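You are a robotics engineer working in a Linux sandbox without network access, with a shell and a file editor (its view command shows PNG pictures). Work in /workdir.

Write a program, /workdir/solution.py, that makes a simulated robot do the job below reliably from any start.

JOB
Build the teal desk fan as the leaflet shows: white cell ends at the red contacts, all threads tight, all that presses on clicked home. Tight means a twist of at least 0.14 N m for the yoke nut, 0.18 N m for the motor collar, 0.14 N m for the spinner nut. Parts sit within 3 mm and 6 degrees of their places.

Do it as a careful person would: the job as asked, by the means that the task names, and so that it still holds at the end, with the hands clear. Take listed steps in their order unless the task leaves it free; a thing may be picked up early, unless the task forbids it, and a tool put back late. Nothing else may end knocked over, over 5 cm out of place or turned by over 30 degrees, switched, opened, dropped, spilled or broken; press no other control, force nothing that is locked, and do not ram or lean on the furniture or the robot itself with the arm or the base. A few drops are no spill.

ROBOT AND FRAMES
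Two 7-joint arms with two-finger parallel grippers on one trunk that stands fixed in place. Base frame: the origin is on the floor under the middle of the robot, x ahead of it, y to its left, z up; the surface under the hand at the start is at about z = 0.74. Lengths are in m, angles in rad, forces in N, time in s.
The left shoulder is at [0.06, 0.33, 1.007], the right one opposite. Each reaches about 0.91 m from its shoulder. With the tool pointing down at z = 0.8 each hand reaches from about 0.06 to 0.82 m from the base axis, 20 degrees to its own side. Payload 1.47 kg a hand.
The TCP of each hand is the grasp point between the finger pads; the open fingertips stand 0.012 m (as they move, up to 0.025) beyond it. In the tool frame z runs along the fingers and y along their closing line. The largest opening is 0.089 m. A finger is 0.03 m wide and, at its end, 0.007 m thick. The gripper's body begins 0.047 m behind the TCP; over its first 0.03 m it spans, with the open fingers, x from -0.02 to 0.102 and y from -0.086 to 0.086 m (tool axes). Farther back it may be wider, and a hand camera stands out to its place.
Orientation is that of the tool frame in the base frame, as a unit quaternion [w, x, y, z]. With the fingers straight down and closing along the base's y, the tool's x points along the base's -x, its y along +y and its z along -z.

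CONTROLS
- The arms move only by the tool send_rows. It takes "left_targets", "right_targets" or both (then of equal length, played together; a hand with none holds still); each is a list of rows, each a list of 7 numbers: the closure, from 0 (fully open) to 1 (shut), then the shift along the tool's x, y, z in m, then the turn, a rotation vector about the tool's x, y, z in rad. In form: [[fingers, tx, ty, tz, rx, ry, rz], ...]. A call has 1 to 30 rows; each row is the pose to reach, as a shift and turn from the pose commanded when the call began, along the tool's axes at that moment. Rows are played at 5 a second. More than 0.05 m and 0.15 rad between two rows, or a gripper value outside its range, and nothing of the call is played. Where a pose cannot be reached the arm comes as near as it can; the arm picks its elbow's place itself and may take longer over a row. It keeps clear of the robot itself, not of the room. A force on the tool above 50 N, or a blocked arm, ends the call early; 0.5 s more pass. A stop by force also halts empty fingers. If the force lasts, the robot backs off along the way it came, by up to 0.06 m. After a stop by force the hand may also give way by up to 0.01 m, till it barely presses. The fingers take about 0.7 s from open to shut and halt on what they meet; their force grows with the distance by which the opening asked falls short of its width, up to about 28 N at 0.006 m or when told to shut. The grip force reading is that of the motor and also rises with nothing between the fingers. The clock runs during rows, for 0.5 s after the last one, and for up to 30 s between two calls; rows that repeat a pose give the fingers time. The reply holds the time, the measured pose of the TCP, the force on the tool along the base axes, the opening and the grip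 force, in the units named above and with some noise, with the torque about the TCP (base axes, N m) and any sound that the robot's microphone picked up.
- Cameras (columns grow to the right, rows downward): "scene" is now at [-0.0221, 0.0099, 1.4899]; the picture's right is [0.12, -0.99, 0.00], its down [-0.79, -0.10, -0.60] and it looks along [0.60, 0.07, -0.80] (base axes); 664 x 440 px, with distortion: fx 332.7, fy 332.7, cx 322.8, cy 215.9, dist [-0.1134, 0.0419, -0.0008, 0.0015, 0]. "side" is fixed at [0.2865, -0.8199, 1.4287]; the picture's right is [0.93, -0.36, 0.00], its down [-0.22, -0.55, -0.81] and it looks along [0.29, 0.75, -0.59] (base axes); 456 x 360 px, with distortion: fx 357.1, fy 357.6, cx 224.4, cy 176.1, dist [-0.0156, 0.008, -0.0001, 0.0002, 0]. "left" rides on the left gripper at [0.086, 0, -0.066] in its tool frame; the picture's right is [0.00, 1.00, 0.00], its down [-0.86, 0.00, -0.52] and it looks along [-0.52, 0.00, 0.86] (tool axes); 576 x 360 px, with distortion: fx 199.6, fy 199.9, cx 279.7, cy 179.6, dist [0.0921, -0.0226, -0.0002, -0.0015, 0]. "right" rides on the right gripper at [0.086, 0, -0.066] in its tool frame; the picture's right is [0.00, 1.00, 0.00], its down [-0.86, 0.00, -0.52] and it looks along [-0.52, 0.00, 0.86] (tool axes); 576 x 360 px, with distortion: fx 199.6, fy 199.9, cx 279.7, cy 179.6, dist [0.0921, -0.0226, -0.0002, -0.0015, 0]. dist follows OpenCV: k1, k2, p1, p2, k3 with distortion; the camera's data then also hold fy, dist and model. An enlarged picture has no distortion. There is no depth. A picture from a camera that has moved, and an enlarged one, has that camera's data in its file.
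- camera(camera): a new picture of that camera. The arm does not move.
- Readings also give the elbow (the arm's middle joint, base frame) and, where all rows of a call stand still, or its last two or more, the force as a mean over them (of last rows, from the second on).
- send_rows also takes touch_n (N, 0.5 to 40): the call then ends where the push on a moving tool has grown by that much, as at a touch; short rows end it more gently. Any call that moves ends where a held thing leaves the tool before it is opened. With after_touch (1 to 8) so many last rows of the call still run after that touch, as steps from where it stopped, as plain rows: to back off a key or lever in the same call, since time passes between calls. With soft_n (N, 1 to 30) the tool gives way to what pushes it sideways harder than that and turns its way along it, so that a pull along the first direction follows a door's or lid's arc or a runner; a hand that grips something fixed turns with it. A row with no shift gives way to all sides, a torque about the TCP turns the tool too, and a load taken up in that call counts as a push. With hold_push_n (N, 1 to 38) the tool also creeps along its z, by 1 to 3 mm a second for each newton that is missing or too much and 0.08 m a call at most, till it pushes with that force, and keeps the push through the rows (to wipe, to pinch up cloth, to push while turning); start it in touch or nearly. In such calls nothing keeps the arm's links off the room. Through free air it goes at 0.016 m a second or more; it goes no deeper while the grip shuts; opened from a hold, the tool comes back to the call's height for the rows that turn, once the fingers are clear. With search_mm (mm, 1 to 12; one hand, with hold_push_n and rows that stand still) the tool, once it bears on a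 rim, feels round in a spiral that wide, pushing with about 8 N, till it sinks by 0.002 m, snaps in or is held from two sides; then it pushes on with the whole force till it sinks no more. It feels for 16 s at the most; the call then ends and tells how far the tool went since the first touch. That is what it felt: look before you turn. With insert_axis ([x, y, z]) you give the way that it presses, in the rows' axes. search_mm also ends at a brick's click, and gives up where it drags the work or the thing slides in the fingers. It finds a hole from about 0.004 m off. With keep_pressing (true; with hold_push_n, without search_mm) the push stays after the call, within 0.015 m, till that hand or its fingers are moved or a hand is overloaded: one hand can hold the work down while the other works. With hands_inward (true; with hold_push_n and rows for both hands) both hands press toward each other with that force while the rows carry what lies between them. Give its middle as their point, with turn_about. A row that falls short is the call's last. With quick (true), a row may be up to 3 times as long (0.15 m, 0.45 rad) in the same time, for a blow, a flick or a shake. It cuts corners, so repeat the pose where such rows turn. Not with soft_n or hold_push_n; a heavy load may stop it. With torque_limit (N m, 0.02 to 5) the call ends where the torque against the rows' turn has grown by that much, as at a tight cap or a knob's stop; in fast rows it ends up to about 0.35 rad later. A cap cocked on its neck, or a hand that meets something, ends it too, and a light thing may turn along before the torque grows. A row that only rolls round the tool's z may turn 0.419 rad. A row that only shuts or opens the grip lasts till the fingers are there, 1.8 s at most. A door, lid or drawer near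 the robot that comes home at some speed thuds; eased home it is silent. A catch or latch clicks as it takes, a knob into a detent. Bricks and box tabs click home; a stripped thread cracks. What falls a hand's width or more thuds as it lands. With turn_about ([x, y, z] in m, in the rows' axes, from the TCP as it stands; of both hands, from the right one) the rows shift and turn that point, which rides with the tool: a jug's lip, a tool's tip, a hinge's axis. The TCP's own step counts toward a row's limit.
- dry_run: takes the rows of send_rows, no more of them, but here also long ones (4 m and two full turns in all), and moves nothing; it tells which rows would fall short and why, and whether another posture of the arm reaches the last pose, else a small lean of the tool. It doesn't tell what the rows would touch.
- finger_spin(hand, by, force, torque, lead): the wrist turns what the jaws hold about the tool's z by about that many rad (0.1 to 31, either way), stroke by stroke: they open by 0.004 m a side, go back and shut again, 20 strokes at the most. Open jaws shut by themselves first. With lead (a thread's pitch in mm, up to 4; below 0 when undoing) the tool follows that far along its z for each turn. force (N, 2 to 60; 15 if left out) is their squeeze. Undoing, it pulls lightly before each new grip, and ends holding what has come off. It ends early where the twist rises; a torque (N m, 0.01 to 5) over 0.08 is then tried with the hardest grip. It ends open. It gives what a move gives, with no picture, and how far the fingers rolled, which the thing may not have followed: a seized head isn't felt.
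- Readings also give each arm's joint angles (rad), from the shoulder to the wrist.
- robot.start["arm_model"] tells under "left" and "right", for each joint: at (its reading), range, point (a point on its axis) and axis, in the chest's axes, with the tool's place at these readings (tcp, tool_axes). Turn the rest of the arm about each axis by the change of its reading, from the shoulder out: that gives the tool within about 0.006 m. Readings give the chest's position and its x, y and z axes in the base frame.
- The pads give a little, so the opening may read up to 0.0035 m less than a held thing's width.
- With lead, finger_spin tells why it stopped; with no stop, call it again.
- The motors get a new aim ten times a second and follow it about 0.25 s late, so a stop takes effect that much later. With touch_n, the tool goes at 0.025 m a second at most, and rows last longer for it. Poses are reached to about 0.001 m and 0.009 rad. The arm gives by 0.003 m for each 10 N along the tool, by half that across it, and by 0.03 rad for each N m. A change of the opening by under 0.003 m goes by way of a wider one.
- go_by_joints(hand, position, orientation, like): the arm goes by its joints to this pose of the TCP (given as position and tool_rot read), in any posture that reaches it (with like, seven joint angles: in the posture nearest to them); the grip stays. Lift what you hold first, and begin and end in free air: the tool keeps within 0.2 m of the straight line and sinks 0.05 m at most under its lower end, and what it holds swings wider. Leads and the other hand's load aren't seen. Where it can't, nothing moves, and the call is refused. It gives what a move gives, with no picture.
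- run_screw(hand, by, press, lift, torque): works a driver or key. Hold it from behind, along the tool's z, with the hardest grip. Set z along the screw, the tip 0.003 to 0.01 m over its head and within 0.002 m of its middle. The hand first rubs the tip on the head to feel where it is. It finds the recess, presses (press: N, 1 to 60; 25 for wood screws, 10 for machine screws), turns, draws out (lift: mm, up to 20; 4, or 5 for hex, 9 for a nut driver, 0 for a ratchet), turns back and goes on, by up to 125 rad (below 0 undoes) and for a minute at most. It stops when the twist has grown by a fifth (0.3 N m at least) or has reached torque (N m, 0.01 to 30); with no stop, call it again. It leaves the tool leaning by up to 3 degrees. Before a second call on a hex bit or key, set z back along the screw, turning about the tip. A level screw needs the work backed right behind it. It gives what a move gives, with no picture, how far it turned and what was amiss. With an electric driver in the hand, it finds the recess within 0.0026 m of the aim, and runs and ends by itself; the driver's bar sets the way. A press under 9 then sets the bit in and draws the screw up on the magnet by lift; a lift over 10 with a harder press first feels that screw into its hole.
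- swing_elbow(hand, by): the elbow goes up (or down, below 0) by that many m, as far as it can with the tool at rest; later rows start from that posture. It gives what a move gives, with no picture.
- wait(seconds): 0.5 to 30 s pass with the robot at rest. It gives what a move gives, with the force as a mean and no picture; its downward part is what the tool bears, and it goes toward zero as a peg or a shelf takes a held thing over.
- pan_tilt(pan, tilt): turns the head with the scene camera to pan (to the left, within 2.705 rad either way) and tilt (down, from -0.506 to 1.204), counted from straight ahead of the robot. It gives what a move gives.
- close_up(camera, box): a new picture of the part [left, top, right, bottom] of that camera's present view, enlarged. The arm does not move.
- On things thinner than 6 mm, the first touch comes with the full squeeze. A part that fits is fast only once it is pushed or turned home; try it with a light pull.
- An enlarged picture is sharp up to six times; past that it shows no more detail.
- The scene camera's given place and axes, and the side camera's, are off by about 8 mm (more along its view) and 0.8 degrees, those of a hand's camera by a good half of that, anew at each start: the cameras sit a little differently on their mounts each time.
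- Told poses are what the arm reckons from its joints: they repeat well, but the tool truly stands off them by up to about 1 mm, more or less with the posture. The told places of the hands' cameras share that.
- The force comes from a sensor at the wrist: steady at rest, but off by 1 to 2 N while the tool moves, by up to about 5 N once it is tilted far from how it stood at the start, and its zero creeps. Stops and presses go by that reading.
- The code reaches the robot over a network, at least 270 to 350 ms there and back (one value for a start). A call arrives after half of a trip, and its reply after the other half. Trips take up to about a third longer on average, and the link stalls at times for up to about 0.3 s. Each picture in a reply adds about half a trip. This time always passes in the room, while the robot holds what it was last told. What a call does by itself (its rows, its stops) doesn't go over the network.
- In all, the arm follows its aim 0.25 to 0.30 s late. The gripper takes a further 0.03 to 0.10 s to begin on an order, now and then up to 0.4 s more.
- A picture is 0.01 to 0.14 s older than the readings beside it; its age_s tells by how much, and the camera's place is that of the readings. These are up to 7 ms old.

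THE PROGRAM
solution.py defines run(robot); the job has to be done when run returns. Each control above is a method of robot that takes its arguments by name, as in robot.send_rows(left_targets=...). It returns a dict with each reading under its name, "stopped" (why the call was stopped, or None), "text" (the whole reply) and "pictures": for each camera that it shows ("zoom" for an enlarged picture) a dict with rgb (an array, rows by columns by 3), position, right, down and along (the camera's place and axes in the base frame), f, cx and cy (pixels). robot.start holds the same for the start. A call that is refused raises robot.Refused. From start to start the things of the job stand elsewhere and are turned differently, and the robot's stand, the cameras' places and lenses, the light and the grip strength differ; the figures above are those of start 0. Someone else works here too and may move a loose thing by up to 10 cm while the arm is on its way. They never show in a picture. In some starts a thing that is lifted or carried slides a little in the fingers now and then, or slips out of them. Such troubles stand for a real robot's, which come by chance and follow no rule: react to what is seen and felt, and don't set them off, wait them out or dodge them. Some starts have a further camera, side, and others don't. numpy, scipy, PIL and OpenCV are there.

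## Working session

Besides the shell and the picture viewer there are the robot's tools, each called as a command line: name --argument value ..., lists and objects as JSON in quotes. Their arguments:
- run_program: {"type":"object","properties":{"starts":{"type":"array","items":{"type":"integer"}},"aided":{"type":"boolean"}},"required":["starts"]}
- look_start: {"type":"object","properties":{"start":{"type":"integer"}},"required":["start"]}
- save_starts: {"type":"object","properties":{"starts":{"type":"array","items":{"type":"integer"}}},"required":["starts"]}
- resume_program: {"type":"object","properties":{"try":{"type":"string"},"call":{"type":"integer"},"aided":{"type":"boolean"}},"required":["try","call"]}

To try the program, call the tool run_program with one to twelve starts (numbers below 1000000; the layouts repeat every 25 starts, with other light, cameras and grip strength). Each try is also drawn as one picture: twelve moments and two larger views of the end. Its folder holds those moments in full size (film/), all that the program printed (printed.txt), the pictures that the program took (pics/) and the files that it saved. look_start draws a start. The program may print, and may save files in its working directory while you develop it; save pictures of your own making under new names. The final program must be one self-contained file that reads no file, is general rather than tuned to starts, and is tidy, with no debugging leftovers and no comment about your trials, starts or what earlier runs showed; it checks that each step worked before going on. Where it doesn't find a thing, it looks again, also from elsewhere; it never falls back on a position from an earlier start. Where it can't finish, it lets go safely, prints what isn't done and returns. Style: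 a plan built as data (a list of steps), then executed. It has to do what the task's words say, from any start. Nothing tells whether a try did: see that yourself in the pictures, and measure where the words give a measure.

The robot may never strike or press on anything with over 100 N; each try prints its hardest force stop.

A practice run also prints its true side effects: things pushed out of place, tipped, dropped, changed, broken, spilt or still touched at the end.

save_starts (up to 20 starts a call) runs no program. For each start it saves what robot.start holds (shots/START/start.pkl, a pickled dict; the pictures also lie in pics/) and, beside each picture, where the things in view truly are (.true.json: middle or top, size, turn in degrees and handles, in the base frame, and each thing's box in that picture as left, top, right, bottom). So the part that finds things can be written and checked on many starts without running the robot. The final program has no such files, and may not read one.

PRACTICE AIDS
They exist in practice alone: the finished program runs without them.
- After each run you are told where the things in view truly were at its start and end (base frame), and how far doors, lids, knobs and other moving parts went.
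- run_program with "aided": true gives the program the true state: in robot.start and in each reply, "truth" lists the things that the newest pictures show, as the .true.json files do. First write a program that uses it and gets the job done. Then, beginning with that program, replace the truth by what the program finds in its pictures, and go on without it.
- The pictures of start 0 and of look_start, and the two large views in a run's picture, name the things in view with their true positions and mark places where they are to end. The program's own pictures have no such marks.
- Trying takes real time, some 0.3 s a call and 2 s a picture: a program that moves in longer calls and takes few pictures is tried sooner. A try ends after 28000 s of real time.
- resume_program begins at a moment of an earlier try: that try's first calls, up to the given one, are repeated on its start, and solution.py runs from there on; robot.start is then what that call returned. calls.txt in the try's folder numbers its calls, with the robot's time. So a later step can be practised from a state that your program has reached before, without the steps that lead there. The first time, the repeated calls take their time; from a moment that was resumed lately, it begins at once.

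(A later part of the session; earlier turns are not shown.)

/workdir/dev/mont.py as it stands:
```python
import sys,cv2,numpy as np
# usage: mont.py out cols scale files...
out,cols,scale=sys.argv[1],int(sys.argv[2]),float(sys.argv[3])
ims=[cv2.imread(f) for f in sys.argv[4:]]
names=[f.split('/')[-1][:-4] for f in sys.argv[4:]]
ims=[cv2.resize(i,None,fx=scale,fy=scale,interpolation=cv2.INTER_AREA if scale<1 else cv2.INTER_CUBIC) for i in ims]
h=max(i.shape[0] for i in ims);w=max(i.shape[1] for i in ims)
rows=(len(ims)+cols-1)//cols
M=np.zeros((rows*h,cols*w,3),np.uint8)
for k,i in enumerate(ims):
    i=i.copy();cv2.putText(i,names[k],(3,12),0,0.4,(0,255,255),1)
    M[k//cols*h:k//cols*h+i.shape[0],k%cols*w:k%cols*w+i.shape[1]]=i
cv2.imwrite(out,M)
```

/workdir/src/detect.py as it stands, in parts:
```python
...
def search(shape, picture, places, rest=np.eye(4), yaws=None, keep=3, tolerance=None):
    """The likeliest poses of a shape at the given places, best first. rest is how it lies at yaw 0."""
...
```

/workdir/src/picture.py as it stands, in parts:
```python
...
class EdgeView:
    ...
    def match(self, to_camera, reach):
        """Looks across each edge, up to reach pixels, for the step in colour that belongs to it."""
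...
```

```bash
cd /workdir/runs/010_start0; awk '/STEP 5 /{p=1} p' log.txt | grep -v "spot\|CHECK\|last look" | sed 's/ None//; s/  */ /g' | cut -c1-150
```

```text
[144 235s] === STEP 5 dial board 
[150 244s] shut board 50.10 49.70 [ 0.1 -0.2 0.5] 
[154 250s] held board 0.75 [ 0.59 0.03 -0.2 0.1 0.37 0.77] free 0.75 [ 0.67 0.03 -0.32 0.36 0.52 1.56] #51
[155 250s] host base 0.80 [ 0.33 -0.24 0. 0. 0. -0.44] #52
[157 254s] lower [ 0.3 -0.59 1.41] [ 1.2 1.2 -1.5] heard: snap 
[158 255s] press 6 [ 0.3 -0.49 1.31] [-2.1 -2.2 6.8] 50.10 
[159 256s] press 12 [ 0.5 -0.19 1.31] [-4.2 -4.4 12.8] 50.10 
[160 258s] press 20 [1.3 0.31 0.51] [-4.6 -4.8 17.7] 50.10 
[163 262s] after board 0.65 [ 0.51 -41.82 7.51 0.33 -6.87 3140.89] #53
[163 262s] === STEP 6 shell 
[170 274s] shut shell 7.50 8.00 [0.1 0.4 0.2] 
[174 279s] held shell 0.86 [ 0.02 0.65 -0.05 0.46 2.63 -1.07] free 0.86 [ 0. 0.48 -0.31 -0.22 9.87 -2.1 ] #56
[175 279s] host base 0.64 [0.56 0.1 0. 0. 0. 2.98] #57
[177 286s] lower [-0.57 -0.56 3.14] [-0.3 -0.9 -2.2] heard: snap 
[178 287s] press 6 [-0.37 -0.56 3.04] [-4.1 1.3 8.4] 7.50 
[179 288s] press 12 [-0.07 -0.66 3.04] [-5.5 2.7 12.2] 7.50 
[180 290s] press 20 [ 0.43 -0.86 2.84] [-8.3 5.3 19.7] 7.50 
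[181 291s] press 28 [ 1.03 -1.26 2.24] [-10. 7.9 27.8] 7.50 
[182 293s] press 36 [ 1.83 -1.76 2.24] [-11.6 9.1 36.4] 7.50 
[185 297s] after shell 0.70 [ 1.01 2.26 6.19 3.64 -8.1 -3.24] #58
[185 297s] === STEP 7 knob 
[192 308s] shut knob2 19.50 20.00 [ 0.1 0.1 -0.3] 
[196 313s] held knob2 0.66 [ 0.07 0.04 -0.1 -0.04 0.52 0. ] free 0.70 [ 0.74 0.07 0.06 0. -194.49 -0. ] #61
[197 313s] host shell 0.86 [-0.02 -0.06 0. 0. 0. -0.14] #62
[199 317s] lower [-0.26 0.01 0.84] [0.1 0.4 0.4] heard: snap, pop 
[200 319s] press 6 [0.54 1.01 0.54] [-1.3 -0.5 7.1] 19.50 
[201 320s] press 12 [0.84 1.31 0.44] [-2.8 -3.4 13.5] 19.50 
[202 322s] press 20 [1.24 2.01 0.24] [-4.5 -4.8 20.7] 19.50 
[203 323s] press 28 [ 2.14 2.01 -2.56] [-4.3 -6.1 24.8] 19.50 
[206 327s] after knob2 0.39 [ -23.58 -39.85 25.44 6.65 2.7 1310.45] #63
[206 327s] === STEP 8 knob 
[213 338s] shut knob1 20.10 20.00 [0.1 0.1 0.2] 
[216 343s] held knob1 0.87 [ 0.09 0.07 -0.13 -0.04 -0.79 0. ] free 0.87 [ 0.12 0.07 -0.14 -0.17 -9.32 0.01] #66
[218 346s] set down [ 0.58 0.13 -0.04] [-0.2 -0.2 0.4] 
[226 356s] shut knob1 20.10 20.00 [-0.3 0.1 -0.4] 
[229 360s] held knob1 0.67 [-0.66 0.1 0. 0.03 0.57 0. ] free 0.72 [-1.07 0.12 0.67 -0.09 91.3 -0.01] #69
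[230 360s] host shell 0.83 [ 0.62 0.63 0. 0. 0. -6.96] #70
[232 364s] lower [0.41 0.38 0.78] [-0.3 -0.2 -0.4] heard: snap 
[233 366s] press 6 [0.51 0.48 0.28] [-1.5 0.2 4. ] 20.10 
[234 367s] press 12 [ 0.51 0.48 -0.22] [-2.6 -2.3 11.6] 20.10 
[235 369s] press 20 [ 1.11 1.28 -0.12] [-5.4 -4.9 19.8] 20.10 
[236 370s] press 28 [ 1.91 1.48 -2.72] [-6.9 -6.7 27.7] 20.10 
[239 374s] after knob1 0.36 [ 20.62 -39.4 25.28 7.41 3.22 1044.78] #71
[239 374s] === STEP 9 yoke 
[245 387s] shut yoke 8.10 8.00 [0. 0.3 0.1] 
[249 393s] held yoke 0.75 [-0.09 0.19 -0.85 2.25 -5.6 -1.68] free 0.83 [ 1. 0.19 -1.58 6.37 -4.92 -4.15] #75
[251 396s] set down [ 0.1 -0.37 0.66] [0. 0.2 0. ] 
[259 409s] shut yoke 8.10 8.00 [0. 0.1 0. ] 
[262 413s] held yoke 0.89 [ 0.72 -0.02 -0.27 1.16 -3.49 1.24] free 0.91 [ 0.98 0.05 -0.5 3.36 -5.03 2.93] #78
[263 413s] host shell 0.74 [0.26 0.67 0. 0. 0. 0.7 ] #79
[265 418s] lower [0.72 0.55 1.15] [0.1 0.2 0.4] 
[266 420s] press 6 [0.42 0.45 0.95] [-0.5 -0.5 4.8] 8.10 
[267 421s] press 12 [0.92 0.85 0.75] [-1.9 -1. 10.9] 8.10 
[270 426s] after yoke 0.80 [ -0.11 14.97 27.89 -3.18 -5.7 -3136.16] #80
[270 426s] === STEP 10 yoke nut 
[276 434s] shut nut 29.10 30.00 [0. 0.2 0. ] 
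[280 440s] held nut 0.68 [-0.32 0. -0.34 -0.13 -2.32 0. ] free 0.71 [ -0.24 0.01 -0.42 -0.85 -11.69 -0.06] #84
[281 440s] host shell 0.75 [ 0.64 0.31 0. 0. 0. -0.38] #85
[283 446s] lower [0.28 0.12 8.9 ] [-0.5 0.4 0.6] 
[284 450s] stroke 1.70 [0.48 0.22 8.5 ] [-1.6 -1.6 6. ] [-0.12 0.29 0.03] 
[286 457s] stroke 1.70 [1.18 0.22 5.2 ] [-3.4 -1. 5.9] [-0.1 0.09 0.02] 
[288 464s] stroke 1.70 [0.88 0.92 2.1 ] [-1.9 0. 4.3] [-0.12 0.1 0.02] 
[290 471s] stroke 1.70 [ 0.88 1.12 -1.5 ] [ 0.5 -0.6 6.2] [-0.19 0.12 0.02] 
[292 476s] stroke 0.21 [ 0.08 0.72 -2.5 ] [1.4 0.7 1.1] [-0.01 0. 0.04] stopped in row 4 (right hand): the torque grew by the amount asked; the comman
[293 477s] tighten [ 0.18 0.82 -2.6 ] [-3.8 -3.6 12.3] [-0.11 0.11 0.07] 
[294 479s] tighten [ 0.38 1.02 -2.6 ] [-3.1 -2.9 10.4] [-0.1 0.07 0.07] 
[295 480s] tighten [ 0.48 1.22 -2.6 ] [-3. -2.8 10.6] [-0.12 0.06 0.09] 
[296 481s] tighten [ 0.78 1.42 -2.6 ] [-2.8 -2.9 10.5] [-0.11 0.11 0.1 ] 
[297 482s] tighten [ 0.88 1.52 -2.6 ] [-2.5 -1. 9.6] [-0.11 0.1 0.1 ] 
[298 484s] tighten [ 0.98 1.52 -2.6 ] [-2.2 -0.9 9.5] [-0.11 0.12 0.11] 
[301 492s] after nut 0.35 [ -1.44 17.15 30.3 1.59 4.39 1469.25] #86
[301 492s] === STEP 11 drum 
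[309 507s] shut drum 38.10 38.00 [-0.4 0.3 1.8] 
[313 514s] held drum 0.83 [ 0.11 0.6 -0.26 1.62 -0.87 -0.3 ] free 0.83 [ 0.11 0.58 -0.26 2.89 -1.06 -7.41] #89
[314 514s] host yoke 0.82 [ 0.77 1.48 0. 0. 0. -9.66] #90
[316 521s] lower [ 0.17 -0.02 1.02] [-0.3 0. 0.9] 
[317 522s] press 6 [ 0.27 -0.12 1.02] [-0.3 1.1 5.5] 38.10 
[318 524s] press 12 [ 0.67 -0.52 0.72] [-1.8 2.5 10.4] 38.10 
[319 525s] press 20 [ 2.07 -0.92 0.62] [-3.2 3.8 19.5] 38.10 
[322 530s] after drum 0.71 [ -0.48 -1.54 65.73 -7.77 -12.86 -3135.02] #91
[322 530s] === STEP 12 clip 
[329 541s] shut clip2 30.90 30.70 [ 0.1 0.4 -0.5] 
[333 547s] held clip2 0.58 [ 0.18 0.02 -0.1 -0. 0.17 0.01] SLID 0.84 [-0.15 0.05 0.51 0.02 81.07 -0.25] #94
[334 547s] host yoke 0.78 [ 0.18 -0.08 0. 0. 0. -1.16] #95
[336 552s] lower [0.38 0.08 1.35] [-0.2 0.3 -0.2] heard: snap 
[337 554s] press 6 [1.18 0.18 1.05] [-1.5 -1.9 6.7] 30.90 
[338 555s] press 12 [ 1.58 -0.12 0.75] [-2.6 -2.6 13.3] 30.90 
[339 557s] press 20 [ 2.18 -0.22 0.75] [-3.5 -4.3 20.1] 30.90 heard: pop 
[342 560s] after clip2 0.70 [-76.88 -1.97 104.78 -1.32 -8.57 8.1 ] #96
[342 560s] === STEP 13 clip 
[349 573s] shut clip1 30.90 30.70 [ 0. 0.6 -0.4] 
[353 580s] held clip1 0.53 [ 0.11 0.09 -0.24 0.04 -0.15 -0.69] SLID 0.78 [ 0.72 -0.1 -1.7 0.48 98.19 -5.09] #99
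[354 580s] host yoke 0.86 [ 0.57 -0.54 0. 0. 0. 8.64] #100
[356 584s] lower [0.29 0.99 7.09] [-0.1 1.1 -0.5] heard: snap 
[357 586s] press 6 [0.09 0.69 3.19] [-0.8 2.7 5.6] 30.90 
[358 587s] press 12 [0.59 0.99 2.89] [-0.7 2.2 10.6] 30.90 
[359 588s] press 20 [1.49 2.39 2.59] [-2. 1.5 18.5] 30.90 heard: snap, pop 
[362 592s] after clip1 0.67 [ 76.04 -1.73 106.49 21.3 -13.2 -3138.78] #101
[362 592s] === STEP 14 motor 
[369 605s] shut motor 21.90 21.60 [-0.2 0.3 -0.2] 
[374 613s] held motor 0.77 [-0.91 0.25 -0.1 0.17 -1.08 -0.28] free 0.82 [ -0.17 0.24 -0.69 0.47 -21.17 -8.15] #104
[375 613s] host drum 0.67 [-0.43 0.53 0. 0. 0. -7.65] #105
[377 618s] lower [0.74 0.12 1.23] [-0.5 0.3 0. ] heard: snap 
[378 619s] press 6 [1.24 0.32 1.13] [-1.7 -1.2 6.3] 21.90 
[379 621s] press 12 [1.64 0.72 0.83] [-2.2 -1.3 10.7] 21.90 
[382 625s] after motor 0.78 [ 0.05 0.51 3.82 -1.11 5.21 2.93] #106
[382 625s] === STEP 15 collar 
[389 637s] shut collar 45.90 46.30 [ 0.1 0.3 -0.5] 
[393 643s] held collar 0.91 [-0.48 0.04 -0.18 0.14 -1.15 0. ] free 0.91 [-0.52 0.04 -0.14 0.5 -2.66 -0. ] #109
[394 643s] host motor 0.85 [ 0.29 -0.19 0. 0. 0. 2.73] #110
[396 652s] lower [0.36 0.58 6.59] [-0.5 0.3 -0.5] 
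[397 658s] stroke 2.80 [0.56 1.48 5.69] [-1.1 -0.6 5.7] [0.02 0.12 0.02] 
[399 667s] stroke 2.80 [0.36 1.58 0.49] [-1.7 0.2 7.3] [-0.17 0.1 0.03] 
[401 677s] stroke 2.79 [ 0.46 2.08 -5.11] [-1.6 0.6 6.6] [0.07 0.04 0.03] 
[403 687s] stroke 2.80 [ 0.56 2.18 -10.81] [-1. 0.5 7.1] [0.08 0.06 0.03] 
[405 693s] stroke 0.17 [ -0.04 0.88 -12.61] [0.4 0.5 0.9] [-0.04 0.03 0.04] stopped in row 3 (right hand): the torque grew by the amount asked; the co
[406 694s] tighten [ 1.26 1.68 -12.51] [-2.7 -2.8 11.4] [-0.15 0.08 0.04] 
[407 695s] tighten [ 1.36 1.78 -12.51] [-1.2 -1.6 9.7] [-0.16 0.1 0.08] 
[408 696s] tighten [ 1.46 1.88 -12.61] [-1.8 -1.5 9.7] [-0.17 0.03 0.13] 
[409 698s] tighten [ 1.16 1.78 -12.51] [-2.1 -1.8 9.6] [-0.11 0.04 0.17] 
[410 699s] tighten [ 1.16 1.88 -12.61] [-1.3 -1.6 9.2] [-0.16 0.07 0.24] 
[413 702s] after collar 0.42 [ -0.92 0.24 -2.81 10.88 4.62 1620.48] #111
[413 702s] === STEP 16 impeller 
[420 714s] shut impeller 26.10 26.00 [-0.1 -0.6 0.4] 
[424 720s] held impeller 0.74 [-0.39 0.3 -0.38 -0.01 -0.45 0.69] free 0.76 [-0.07 0.31 -0.83 -0.08 -0.3 -0.02] #114
[425 720s] host motor 0.15 [-0.12 0.43 0. 0. 0. 1.33] #115
[427 726s] lower [ 0.38 -0.37 1.2 ] [-0.3 -0.3 1. ] 
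[428 728s] press 6 [ 0.38 -0.57 1. ] [-0.5 0.5 6.3] 26.10 
[429 729s] press 12 [ 0.98 -0.87 0.6 ] [-2.3 1.1 11.3] 26.10 
[430 730s] press 20 [ 2.38 -1.37 0.5 ] [-2.4 3.3 18.5] 26.10 
[433 734s] after impeller 0.74 [ 0.76 2.09 27.49 -5.96 -16.61 2516.11] #116
[433 734s] === STEP 17 spinner nut 
[440 744s] shut spinner 21.60 22.40 [-0.1 -0.2 0.7] 
[444 749s] held spinner 0.63 [-0.63 0.34 -0.1 -0.03 -0.95 0. ] free 0.66 [-0.23 0.49 -0.54 -0.2 -3.44 0. ] #119
[445 749s] host motor 0.58 [ 0.31 -0.44 0. 0. 0. -0.13] #120
[447 756s] lower [ 0.11 -0.16 6.11] [-0.5 -0.6 0.7] 
[448 761s] stroke 2.80 [ 0.61 -0.66 5.61] [-0.4 -0.5 4.8] [-0.09 0.02 0. ] 
[450 770s] stroke 2.79 [ 0.61 -0.86 1.71] [-0.2 -0.3 6.1] [ 0.08 -0.02 0. ] 
[452 780s] stroke 2.79 [ 0.51 -0.76 -2.49] [-0.2 0.6 7. ] [0.12 0.06 0.04] 
[454 788s] stroke 2.80 [ 0.61 -1.86 -6.09] [-1.1 -0.2 6.2] [0.05 0.03 0. ] 
[456 797s] stroke 2.80 [ 0.01 -1.86 -10.39] [-0.8 -1. 6.7] [0.07 0.01 0.01] 
[458 806s] stroke 2.79 [ 0.71 -1.36 -10.29] [-0.7 -1.1 6.4] [0.01 0.02 0. ] 
[460 815s] stroke 2.80 [ 0.41 -0.76 -10.39] [-0.8 -0.1 6.5] [ 0.09 0.04 -0.01] 
[462 824s] stroke 2.79 [ 0.61 -0.86 -10.49] [-0.1 -0.8 5.6] [0.03 0.05 0. ] 
[464 833s] stroke 2.79 [ 0.41 -0.66 -10.49] [0.8 0.2 5.2] [-0.01 0.09 -0.01] 
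[466 842s] stroke 2.79 [ 0.51 -0.46 -10.39] [ 0.5 -0.2 5.2] [0.1 0.01 0. ] 
[468 851s] stroke 2.79 [ 0.81 -0.66 -10.49] [-0.3 0. 7.3] [0.07 0.03 0.02] 
[470 860s] stroke 2.79 [ 0.71 -0.46 -10.49] [-0.1 -0.1 6.7] [0.04 0.07 0.01] 
[472 868s] stroke 2.79 [ 0.71 -0.26 -10.49] [-0.7 -0.1 5.9] [0.05 0.08 0. ] 
[474 878s] stroke 2.79 [ 1.01 -0.56 -10.49] [-1.5 1.2 7.9] [0.13 0.09 0.01] 
[476 886s] stroke 2.79 [ 0.91 -0.36 -10.49] [1. 0. 5.3] [0.09 0.06 0. ] 
[478 895s] stroke 2.80 [ 0.61 -0.66 -10.49] [-0.1 -0.1 7.1] [0.11 0.09 0.01] 
[480 901s] tighten [ 0.61 -1.36 -10.59] [-1.2 0.4 9.3] [0.17 0.1 0.02] 
[481 902s] tighten [ 1.11 -1.76 -10.69] [-1.7 0. 9.9] [ 0.12 0.1 -0.01] 
[482 903s] tighten [ 0.91 -1.36 -10.59] [-0.8 -0.5 9.3] [0.08 0.12 0.03] 
[483 905s] tighten [ 1.01 -1.66 -10.59] [-0.6 0.6 9.9] [0.13 0.14 0.04] 
[484 906s] tighten [ 0.91 -1.56 -10.59] [-0.8 -0.1 10.8] [0.13 0.08 0.04] 
[485 907s] tighten [ 0.91 -1.76 -10.69] [-1. 0.7 11.1] [0.19 0.1 0.05] 
[488 911s] after spinner 0.38 [ 1.95 1.28 35.3 0.75 -5.74 2764.83] #121
[488 911s] === STEP 18 grille 
[494 921s] shut grille 41.70 42.20 [-0.1 -0.5 -0.2] 
[497 925s] held grille 0.88 [-0.39 0.41 0.09 -0.06 -1.85 0. ] free 0.88 [-0.38 0.41 0.13 -0.2 -3.02 0. ] #124
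[499 928s] set down [0.04 0.48 0.12] [-0.2 -0.1 -0.5] 
[507 939s] shut grille 41.70 42.20 [ 0.3 -0.4 0.4] 
[511 945s] held grille 0.88 [-0.37 0.39 -0.19 0.3 -1.42 0. ] free 0.88 [-0.37 0.4 -0.2 0.78 -1.78 -0. ] #127
[512 945s] host drum 0.39 [ 0.82 -0.21 0. 0. 0. -0.11] #128
[514 950s] lower [-0.49 -0.02 3.94] [ 0.2 -0.8 -0.4] 
[515 952s] press 6 [ 1.01 -0.72 3.54] [0.4 0.4 5.7] 41.70 
[516 953s] press 12 [ 1.31 -0.82 3.44] [-0.7 0.9 11.3] 41.70 
[517 955s] press 20 [ 2.71 -1.42 3.04] [-1.7 2.6 18.2] 41.70 
[518 956s] press 28 [ 3.31 -2.02 2.74] [-2.2 3.8 26.5] 41.70 heard: pop 
[521 960s] after grille 0.61 [ 1.57 3.74 48.3 6.93 -16.91 1313.64] #129
[521 960s] === STEP 19 cap 
[528 971s] shut cap 37.20 37.50 [-0.7 0.6 -0.9] 
[532 977s] held cap 0.62 [-0.48 -0.04 -0.39 -0.03 -2.53 0. ] free 0.67 [ -0.18 0.26 -0.87 -0.62 -29.38 -0. ] #132
[533 977s] host grille 0.75 [-0.41 -0.8 0. 0. 0. 0. ] #133
[535 982s] lower [-0.07 0.46 1.09] [-0.8 0.8 -0.1] heard: snap 
[536 983s] press 6 [0.63 0.46 1.09] [-1.9 0.6 6.4] 37.20 
[537 985s] press 12 [1.53 1.16 0.69] [-3. -1.2 12.7] 37.20 
[538 986s] press 20 [2.73 1.36 0.59] [-3.7 -1.9 19.6] 37.20 
[539 988s] press 28 [3.63 2.26 0.29] [-4.3 -3.8 26.9] 37.20 heard: pop 
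[542 991s] after cap 0.30 [ 3.45 3.46 26.44 11.25 -11.09 518.34] #134
```

View /workdir/runs/010_start0/film.png

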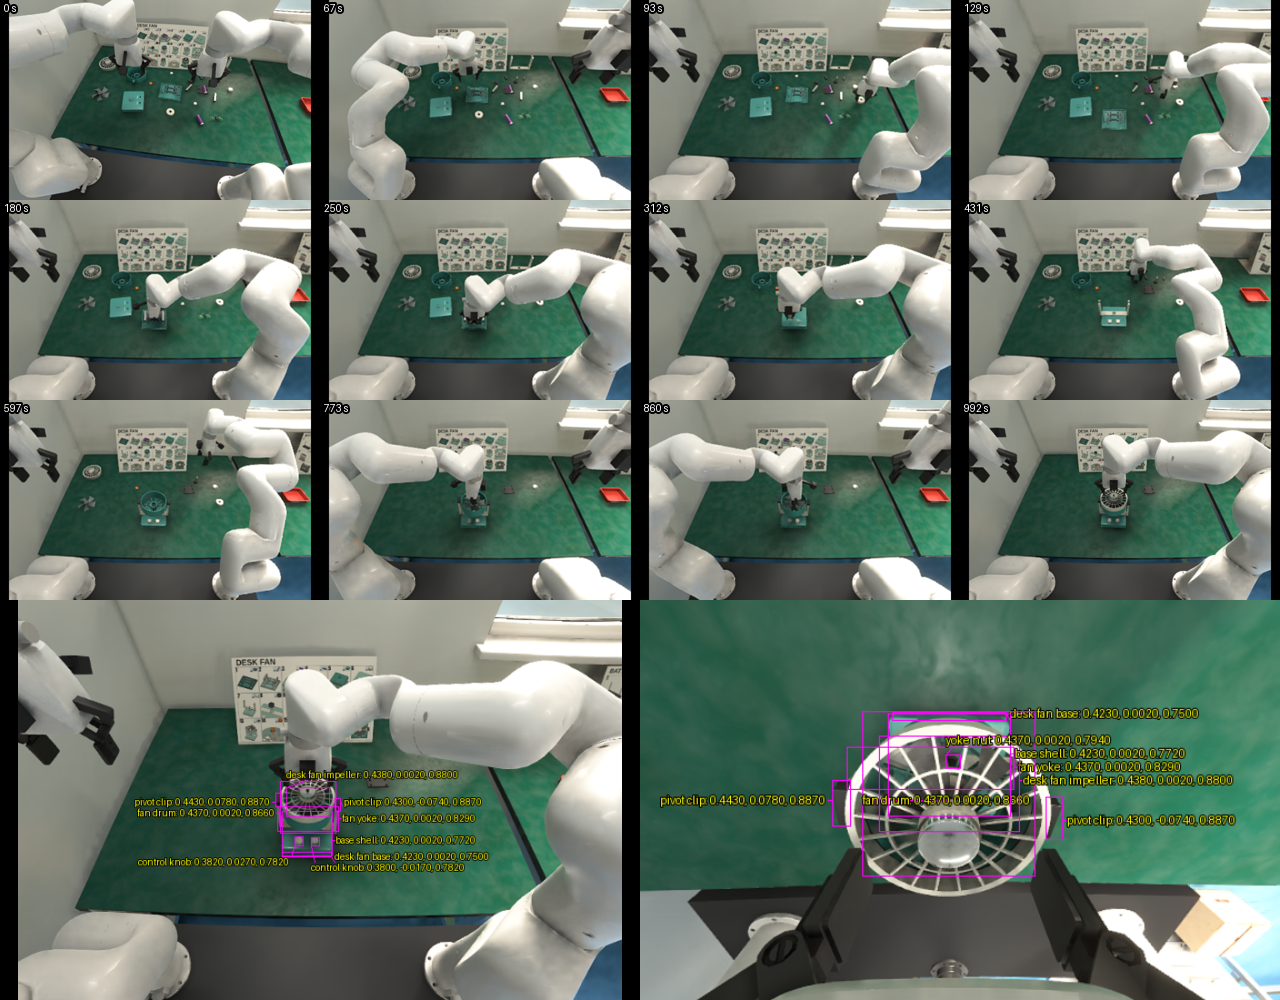

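```bash
cd /workdir/runs/010_start0; python - <<'E'
import re
txt=open('replies.txt').read()
for m in re.finditer(r'^\[(\d+)\] (\w+) (\{.*?\}) (\[.*\])\n((?:[^\[].*\n)*)',txt,re.M):
    n=int(m[1]); b=m[5]
    if 283<=n<=293 or 396<=n<=400 or 447<=n<=451:
        side='left' if n>440 else 'right'
        g=lambda k:re.search(side+'_'+k+': (.*)',b)[1]
        print(n,m[3][:44],m[4],g('position'),g('wrist_force'),g('finger_gap'),g('joint angles').split()[-1])
    if n in (284,): print(b)
E
for s in 1 3 4; do echo "-- $s"; grep "heard\|STEP" ../010_start$s/log.txt | sed 's/ None//; s/  */ /g; s/=== STEP//' | cut -c1-110 | awk '/heard/{printf "    %s", $0; next} {printf "\n%s %s", $4,$5}'; done
```

```text
283 {'touch_n': 4} [(9, [1.0, 0.0001, -0.0002, 0.025, 0.0, -0.0, 0.0])] [0.4297, 0.0013, 0.8166] [-0.5, 0.4, 0.6] 0.0291 -0.059]
284 {'hold_push_n': 6, 'torque_limit': 0.1} [(13, [1.0, 0.0, 0.0, 0.0, 0.0, 0.0, 1.7])] [0.4299, 0.0014, 0.8162] [-1.6, -1.6, 6.0] 0.0291 1.571]
clock: 449.6
left_position: [0.2697, 0.33, 1.2206]
left_tool_rot: [0.002, 1.0, -0.001, 0.0]
left_wrist_force: [-0.1, -0.1, 0.1]
left_wrist_torque: [0.01, -0.02, 0.0]
left_finger_gap: 0.0888
left_grip_force: 0.0
left_joint angles: [0.002, -0.712, -0.002, 1.885, 0.002, 1.969, -0.002]
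left_elbow: [-0.092, 0.3301, 1.2631]
right_position: [0.4299, 0.0014, 0.8162]
right_tool_rot: [0.005, 0.909, -0.417, 0.005]
right_wrist_force: [-1.6, -1.6, 6.0]
right_wrist_torque: [-0.12, 0.29, 0.03]
right_finger_gap: 0.0291
right_grip_force: 27.4
right_joint angles: [0.855, 0.309, -0.124, 2.117, 0.035, 0.723, 1.571]
right_elbow: [0.156, -0.229, 1.2699]
right joints allow a turn about the tool's z of: [1.571, -5.236]
chest position: [-0.0001, 0.0001, 1.0073]
chest axes: [[1.0, 0.0, 0.0002], [0.0, 1.0, 0.0001], [-0.0002, -0.0001, 1.0]]
head pan, tilt: [0.002, 0.901]

285 {} [(7, [1.0, 0.0, 0.0, 0.0, -0.0, -0.0, -1.7])] [0.4301, 0.001, 0.8134] [-1.4, 1.4, 0.6] 0.0297 -0.052]
286 {'hold_push_n': 6, 'torque_limit': 0.1} [(13, [1.0, 0.0, 0.0, 0.0, 0.0, 0.0, 1.7])] [0.4306, 0.0014, 0.8129] [-3.4, -1.0, 5.9] 0.0297 1.569]
287 {} [(7, [1.0, 0.0, 0.0, 0.0, -0.0, -0.0, -1.7])] [0.4299, 0.0005, 0.8104] [-0.3, 0.4, 0.1] 0.0297 -0.042]
288 {'hold_push_n': 6, 'torque_limit': 0.1} [(13, [1.0, 0.0, 0.0, 0.0, 0.0, 0.0, 1.7])] [0.4303, 0.0021, 0.8098] [-1.9, 0.0, 4.3] 0.0297 1.576]
289 {} [(7, [1.0, 0.0, 0.0, 0.0, -0.0, -0.0, -1.7])] [0.4301, 0.0005, 0.8068] [2.0, -1.5, -0.4] 0.0297 -0.024]
290 {'hold_push_n': 6, 'torque_limit': 0.1} [(13, [1.0, 0.0, 0.0, 0.0, 0.0, 0.0, 1.7])] [0.4303, 0.0023, 0.8062] [0.5, -0.6, 6.2] 0.0297 1.581]
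291 {} [(7, [1.0, 0.0, 0.0, 0.0, -0.0, -0.0, -1.7])] [0.4295, 0.0019, 0.8052] [0.7, 0.0, 5.6] 0.0288 -0.024]
292 {'hold_push_n': 6, 'torque_limit': 0.1} [(13, [1.0, 0.0, 0.0, 0.0, 0.0, 0.0, 1.7])] [0.4295, 0.0019, 0.8052] [1.4, 0.7, 1.1] 0.0288 0.183]
293 {'hold_push_n': 10} [(2, [1.0, 0.0, 0.0, 0.0, 0.0, -0.0, 0.08])] [0.4296, 0.002, 0.8051] [-3.8, -3.6, 12.3] 0.0288 0.255]
396 {'touch_n': 4} [(18, [1.0, 0.0004, -0.0003, 0.053, 0.0, -0.0, 0.0])] [0.4337, 0.003, 0.8869] [-0.5, 0.3, -0.5] 0.0459 -0.637]
397 {'hold_push_n': 6, 'torque_limit': 0.1} [(20, [1.0, 0.0, 0.0, 0.0, 0.0, 0.0, 2.8])] [0.4339, 0.0039, 0.886] [-1.1, -0.6, 5.7] 0.0459 2.122]
398 {} [(9, [1.0, 0.0, 0.0, 0.0, -0.0, -0.0, -2.8])] [0.4329, 0.0028, 0.8816] [-0.1, 0.2, -0.5] 0.0453 -0.618]
399 {'hold_push_n': 6, 'torque_limit': 0.1} [(20, [1.0, 0.0, 0.0, 0.0, 0.0, 0.0, 2.8])] [0.4337, 0.004, 0.8808] [-1.7, 0.2, 7.3] 0.0453 2.133]
400 {} [(9, [1.0, 0.0, 0.0, 0.0, -0.0, -0.0, -2.8])] [0.4333, 0.0028, 0.8762] [0.0, 0.1, -0.6] 0.0453 -0.614]
447 {'touch_n': 4} [(6, [1.0, 0.0001, -0.0001, 0.017, 0.0, -0.0, 0.0])] [0.4339, 0.0027, 0.9234] [-0.5, -0.6, 0.7] 0.0216 2.11]
448 {'hold_push_n': 6, 'torque_limit': 0.1} [(20, [1.0, 0.0, 0.0, 0.0, 0.0, 0.0, 2.8])] [0.4344, 0.0022, 0.9229] [-0.4, -0.5, 4.8] 0.0216 -0.667]
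449 {} [(9, [1.0, 0.0, 0.0, 0.0, -0.0, -0.0, -2.8])] [0.4335, 0.0025, 0.9199] [0.1, -0.6, 0.6] 0.0219 2.124]
450 {'hold_push_n': 6, 'torque_limit': 0.1} [(20, [1.0, 0.0, 0.0, 0.0, 0.0, 0.0, 2.8])] [0.4344, 0.002, 0.919] [-0.2, -0.3, 6.1] 0.0219 -0.651]
451 {} [(9, [1.0, 0.0, 0.0, 0.0, -0.0, -0.0, -2.8])] [0.4339, 0.0021, 0.9155] [-0.3, -0.6, 0.9] 0.0216 2.129]
-- 1

base 
weight 
weight 
cell     [92 168s] press 12 [0.46 0.05 0.84] [-3. -2.2 5.7] 18.40 heard: snap 
cell     [110 198s] press 12 [0.59 0.81 1.23] [-2.4 -2.5 6.4] 18.40 heard: snap 
dial board    [126 222s] lower [ 0.18 -0.11 1.48] [-0.9 -1. -0.5] heard: snap 
shell     [146 260s] lower [0.37 0.71 3.15] [-0.5 1.4 -2. ] heard: snap 
knob     [167 294s] lower [-0.38 -0.17 0.87] [0.4 0.1 0.4] heard: snap     [168 296s] press 6 [0.32 0.53 0.37] [-1.8 -1.5 5.4] 19.70 heard: pop 
knob     [183 319s] lower [ 0.12 -0. 0.3 ] [0. 0. 0.6] heard: snap 
yoke 
yoke nut
drum 
clip 
clip 
motor 
collar 
impeller -- 3

base 
weight 
weight 
cell     [124 208s] press 12 [0.47 0.26 0.32] [-5.2 -5.8 11.4] 18.20 heard: snap 
cell     [142 233s] press 12 [0.21 0.02 0.55] [-4. -4.1 7.6] 18.20 heard: snap 
dial board    [160 265s] lower [-0.44 -0.4 1.05] [-0.3 -0.3 -4.2] heard: snap 
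shell     [179 296s] lower [0.51 0.31 3.2 ] [ 0.3 0.9 -1.2] heard: snap 
knob     [200 325s] lower [-0.24 -0.57 0.13] [-0.5 -0.6 0.7] heard: snap     [203 329s] press 20 [ 0.86 -1.07 -0.47] [-4.3 4.1 19.3] 19.80 heard: pop 
knob     [219 356s] lower [-0.12 0.21 0.49] [-0.5 0.2 0.8] heard: snap 
yoke 
yoke nut
drum 
clip     [335 555s] lower [0.39 0.06 3.24] [ 0.2 0.1 -0.1] heard: snap     [338 560s] press 20 [2.89 0.36 2.54] [-2.6 -4.9 19.7] 30.80 heard: pop 
clip     [355 583s] lower [0.71 0.49 1.86] [0.3 0.6 0.2] heard: snap, snap     [357 586s] press 12 [1.21 1.49 1.36] [-0.5 0.3 11.3] 30.80 heard: pop 
motor     [374 612s] lower [0.15 0.32 0.66] [ 0.5 -0.2 0.6] heard: snap 
collar -- 4

base 
weight 
weight 
cell     [100 172s] press 20 [ 0.57 0.55 -1.61] [-6.8 -4. 15.8] 18.40 heard: snap 
cell     [118 199s] press 12 [0.39 0.08 1.11] [-3. -2.2 6.1] 18.40 heard: snap 
dial board    [135 228s] lower [0.18 0.07 1.02] [ 0.4 0.3 -1.7] heard: snap 
shell     [154 261s] lower [-0. -0.01 2.94] [ 0.3 0.3 -2.2] heard: snap 
knob     [211 342s] lower [-0.02 -0.03 0.44] [-0.3 -0.6 -0.7] heard: snap     [213 345s] press 12 [ 0.98 1.07 -0.06] [-3.4 -2.9 11.5] 19.60 heard: pop 
knob 
```

```bash
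cd /workdir/runs/010_start1; grep "site\|host\|after\|TROU\|stroke\|STEP\|set down" log.txt | sed 's/ None//; s/  */ /g' | cut -c1-130 | sed -n '1,3p;20,60p'
```

```text
[10 9s] === STEP 0 base 
[19 48s] site [0.53 0. 0.74] [] 
[40 92s] set down [-0.09 -0.08 0.27] [-0.2 0.1 -0.4] 
[144 252s] host base 0.52 [0.43 0.76 0. 0. 0. 5.04] #50
[154 272s] after shell 0.68 [ 0.81 2.34 6.24 7.83 -1.16 -4.09] #51
[154 272s] === STEP 7 knob 
[165 288s] host shell 0.85 [ 0.39 -1.09 0. 0. 0. -7.89] #55
[171 299s] after knob2 0.83 [ -22.87 -40.99 28.36 -0.32 -0.86 1571.82] #56
[171 299s] === STEP 8 knob 
[181 314s] host shell 0.85 [ 0.19 0.39 0. 0. 0. -2.01] #60
[190 329s] after knob1 0.43 [ 20.69 -38.62 25.37 7.98 -1.18 2091.7 ] #61
[190 329s] === STEP 9 yoke 
[201 351s] set down [0.84 0.3 0.39] [-0.2 -0.1 0.1] 
[213 367s] host shell 0.55 [ 0.83 -0.13 0. 0. 0. -3.97] #69
[220 380s] after yoke 0.83 [ -1.53 15.34 28.14 -6.74 -5.46 -3136.79] #70
[220 380s] === STEP 10 yoke nut 
[231 398s] host shell 0.82 [0.63 1.27 0. 0. 0. 5.11] #74
[234 407s] stroke 1.70 [ 0.23 -0.29 8.19] [-4.3 -3.1 5. ] [-0.12 0.17 0.04] 
[236 414s] stroke 1.70 [ 0.73 -0.19 5.19] [-3.6 -2.1 7. ] [0. 0.13 0.03] 
[238 421s] stroke 1.70 [0.63 0.21 0.89] [-2.3 -1.7 5.2] [0.02 0.07 0.03] 
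[240 426s] stroke 0.25 [ 0.73 0.11 -1.91] [-0.3 0.1 0.8] [ 0.04 0.01 -0.03] stopped in row 4 (right hand): the torque grew by the 
[249 442s] after nut 0.17 [ -0.44 15.76 30.98 -4.18 4.57 1178.93] #75
[249 442s] === STEP 11 drum 
[262 464s] host yoke 0.04 [-0.62 0.73 0. 0. 0. 17.68] #80
[270 480s] after drum 0.13 [-0.11 -0.41 18.32 -3.86 -2.82 0.02] #81
[270 480s] === STEP 12 clip 
[283 499s] host yoke 0.16 [-0.64 0.25 0. 0. 0. 6.73] #85
[292 513s] after clip2 0.26 [ -80.82 -0.74 41.95 -5.23 -1.14 3135.71] #86
[292 513s] === STEP 13 clip 
[305 532s] set down [0.72 0.5 7.21] [0.1 0.1 0.4] 
[318 550s] host yoke 0.17 [ -0.58 0.04 0. 0. 0. -14.93] #93
[327 565s] after clip1 0.17 [ 69.91 -0.74 41.3 -2.12 1. -3137.44] #94
[327 565s] === STEP 14 motor 
[340 587s] host drum 0.14 [ 0.06 -0.29 0. 0. 0. -2.26] #98
[347 598s] after motor 0.22 [ -0.35 -0.44 -25.2 2.06 -0.46 -0.92] #99
[347 598s] === STEP 15 collar 
[361 625s] set down [ 0.16 0.44 -0.34] [0.4 0.1 0.6] 
[375 647s] host motor 0.29 [ 0.97 -0.79 0. 0. 0. 0.51] #106
[378 662s] stroke 2.81 [ 0.72 -0.31 -14.09] [-0.6 -2.3 5.9] [0.14 0.16 0.07] 
[380 670s] stroke 1.40 [ 1.72 0.09 -6.19] [ 0.2 -0.1 2.3] [0.01 0.1 0.01] stopped in row 11 (right hand): the torque grew by the a
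[389 682s] after collar 0.18 [ -2.17 -3.27 4.2 9.08 -0.41 1352.97] #107
[389 682s] === STEP 16 impeller 
[401 701s] set down [ 0.18 -0.4 0.29] [-1.1 0.5 -0.1] 
[414 718s] set down [-0.12 0.14 0.49] [-1. 0.2 -0.1] 
```

View /workdir/runs/010_start1/film.png

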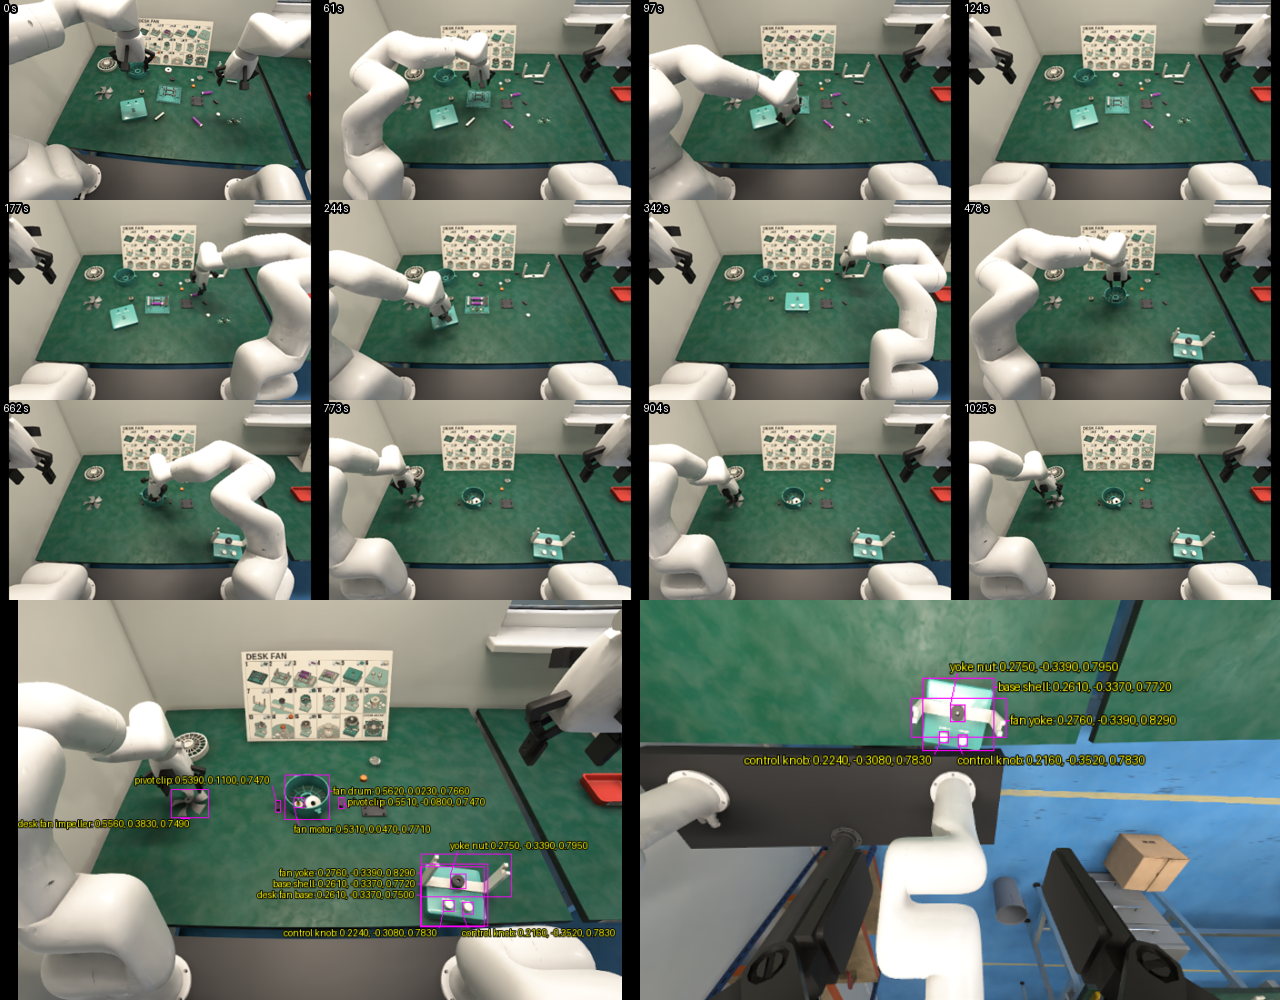

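```bash
cd /workdir/dev; cat > rep.py <<'E'
import re,sys
txt=open(f'/workdir/runs/{sys.argv[1]}/replies.txt').read()
for m in re.finditer(r'^\[(\d+)\] (\w+) (\{.*?\}) (\[.*\])\n((?:[^\[].*\n)*)',txt,re.M):
    n=int(m[1]); b=m[5]; side=sys.argv[4]
    if int(sys.argv[2])<=n<=int(sys.argv[3]) and m[2]!='close_up':
        g=lambda k:re.search(side+'_'+k+': (.*)',b)[1]
        extra=[l[:150] for l in b.splitlines() if not re.match(r'left|right|clock|chest|head',l)]
        print(n,m[2][:4],m[3][:36],m[4],g('position'),g('wrist_force'),g('wrist_torque'),g('finger_gap'),*extra)
E
python rep.py 010_start1 245 252 right; cd ../runs/010_start0; python ../../dev/mont.py /workdir/v/a.png 3 0.55 fits/061*.jpg fits/094*.jpg fits/096*.jpg fits/105*.jpg fits/106*.jpg fits/115*.jpg fits/116*.jpg fits/120*.jpg fits/127*.jpg fits/128*.jpg fits/129*.jpg fits/132*.jpg
```

```text
245 send {'hold_push_n': 10} [(2, [1.0, 0.0, 0.0, 0.0, 0.0, 0.0, 0.08])] [0.5523, 0.0014, 0.8054] [-2.0, -1.5, 9.0] [-0.07, 0.16, 0.14] 0.0297
246 send {'hold_push_n': 10} [(2, [1.0, 0.0, 0.0, 0.0, 0.0, 0.0, 0.08])] [0.5524, 0.0014, 0.8054] [-2.9, -1.9, 10.8] [-0.07, 0.2, 0.17] 0.0297
247 send {} [(2, [0.5726, 0.0, 0.0, -0.0376, 0.0, 0.0, 0.0])] [0.5508, 0.0005, 0.8358] [-0.2, -0.3, 0.2] [0.04, -0.01, 0.01] 0.0383
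248 send {} [(1, [0.0, 0.0, 0.0, 0.0, 0.0, 0.0, 0.0])] [0.5511, 0.0008, 0.836] [0.1, -0.3, -0.4] [0.07, 0.03, 0.0] 0.0497
250 go_b {'hand': 'right', 'position': [0.551 [] [0.5524, -0.0008, 0.9168] [0.6, -0.5, -5.6] [0.07, 0.0, 0.0] 0.0497
251 go_b {'hand': 'right', 'position': [0.27, [] [0.2701, -0.3298, 1.2189] [0.1, -0.1, -5.5] [0.02, 0.02, 0.01] 0.05
252 go_b {'hand': 'left', 'position': [0.7390 [] [0.2704, -0.3299, 1.2186] [0.1, -0.4, -5.7] [0.06, 0.01, 0.0] 0.05
```

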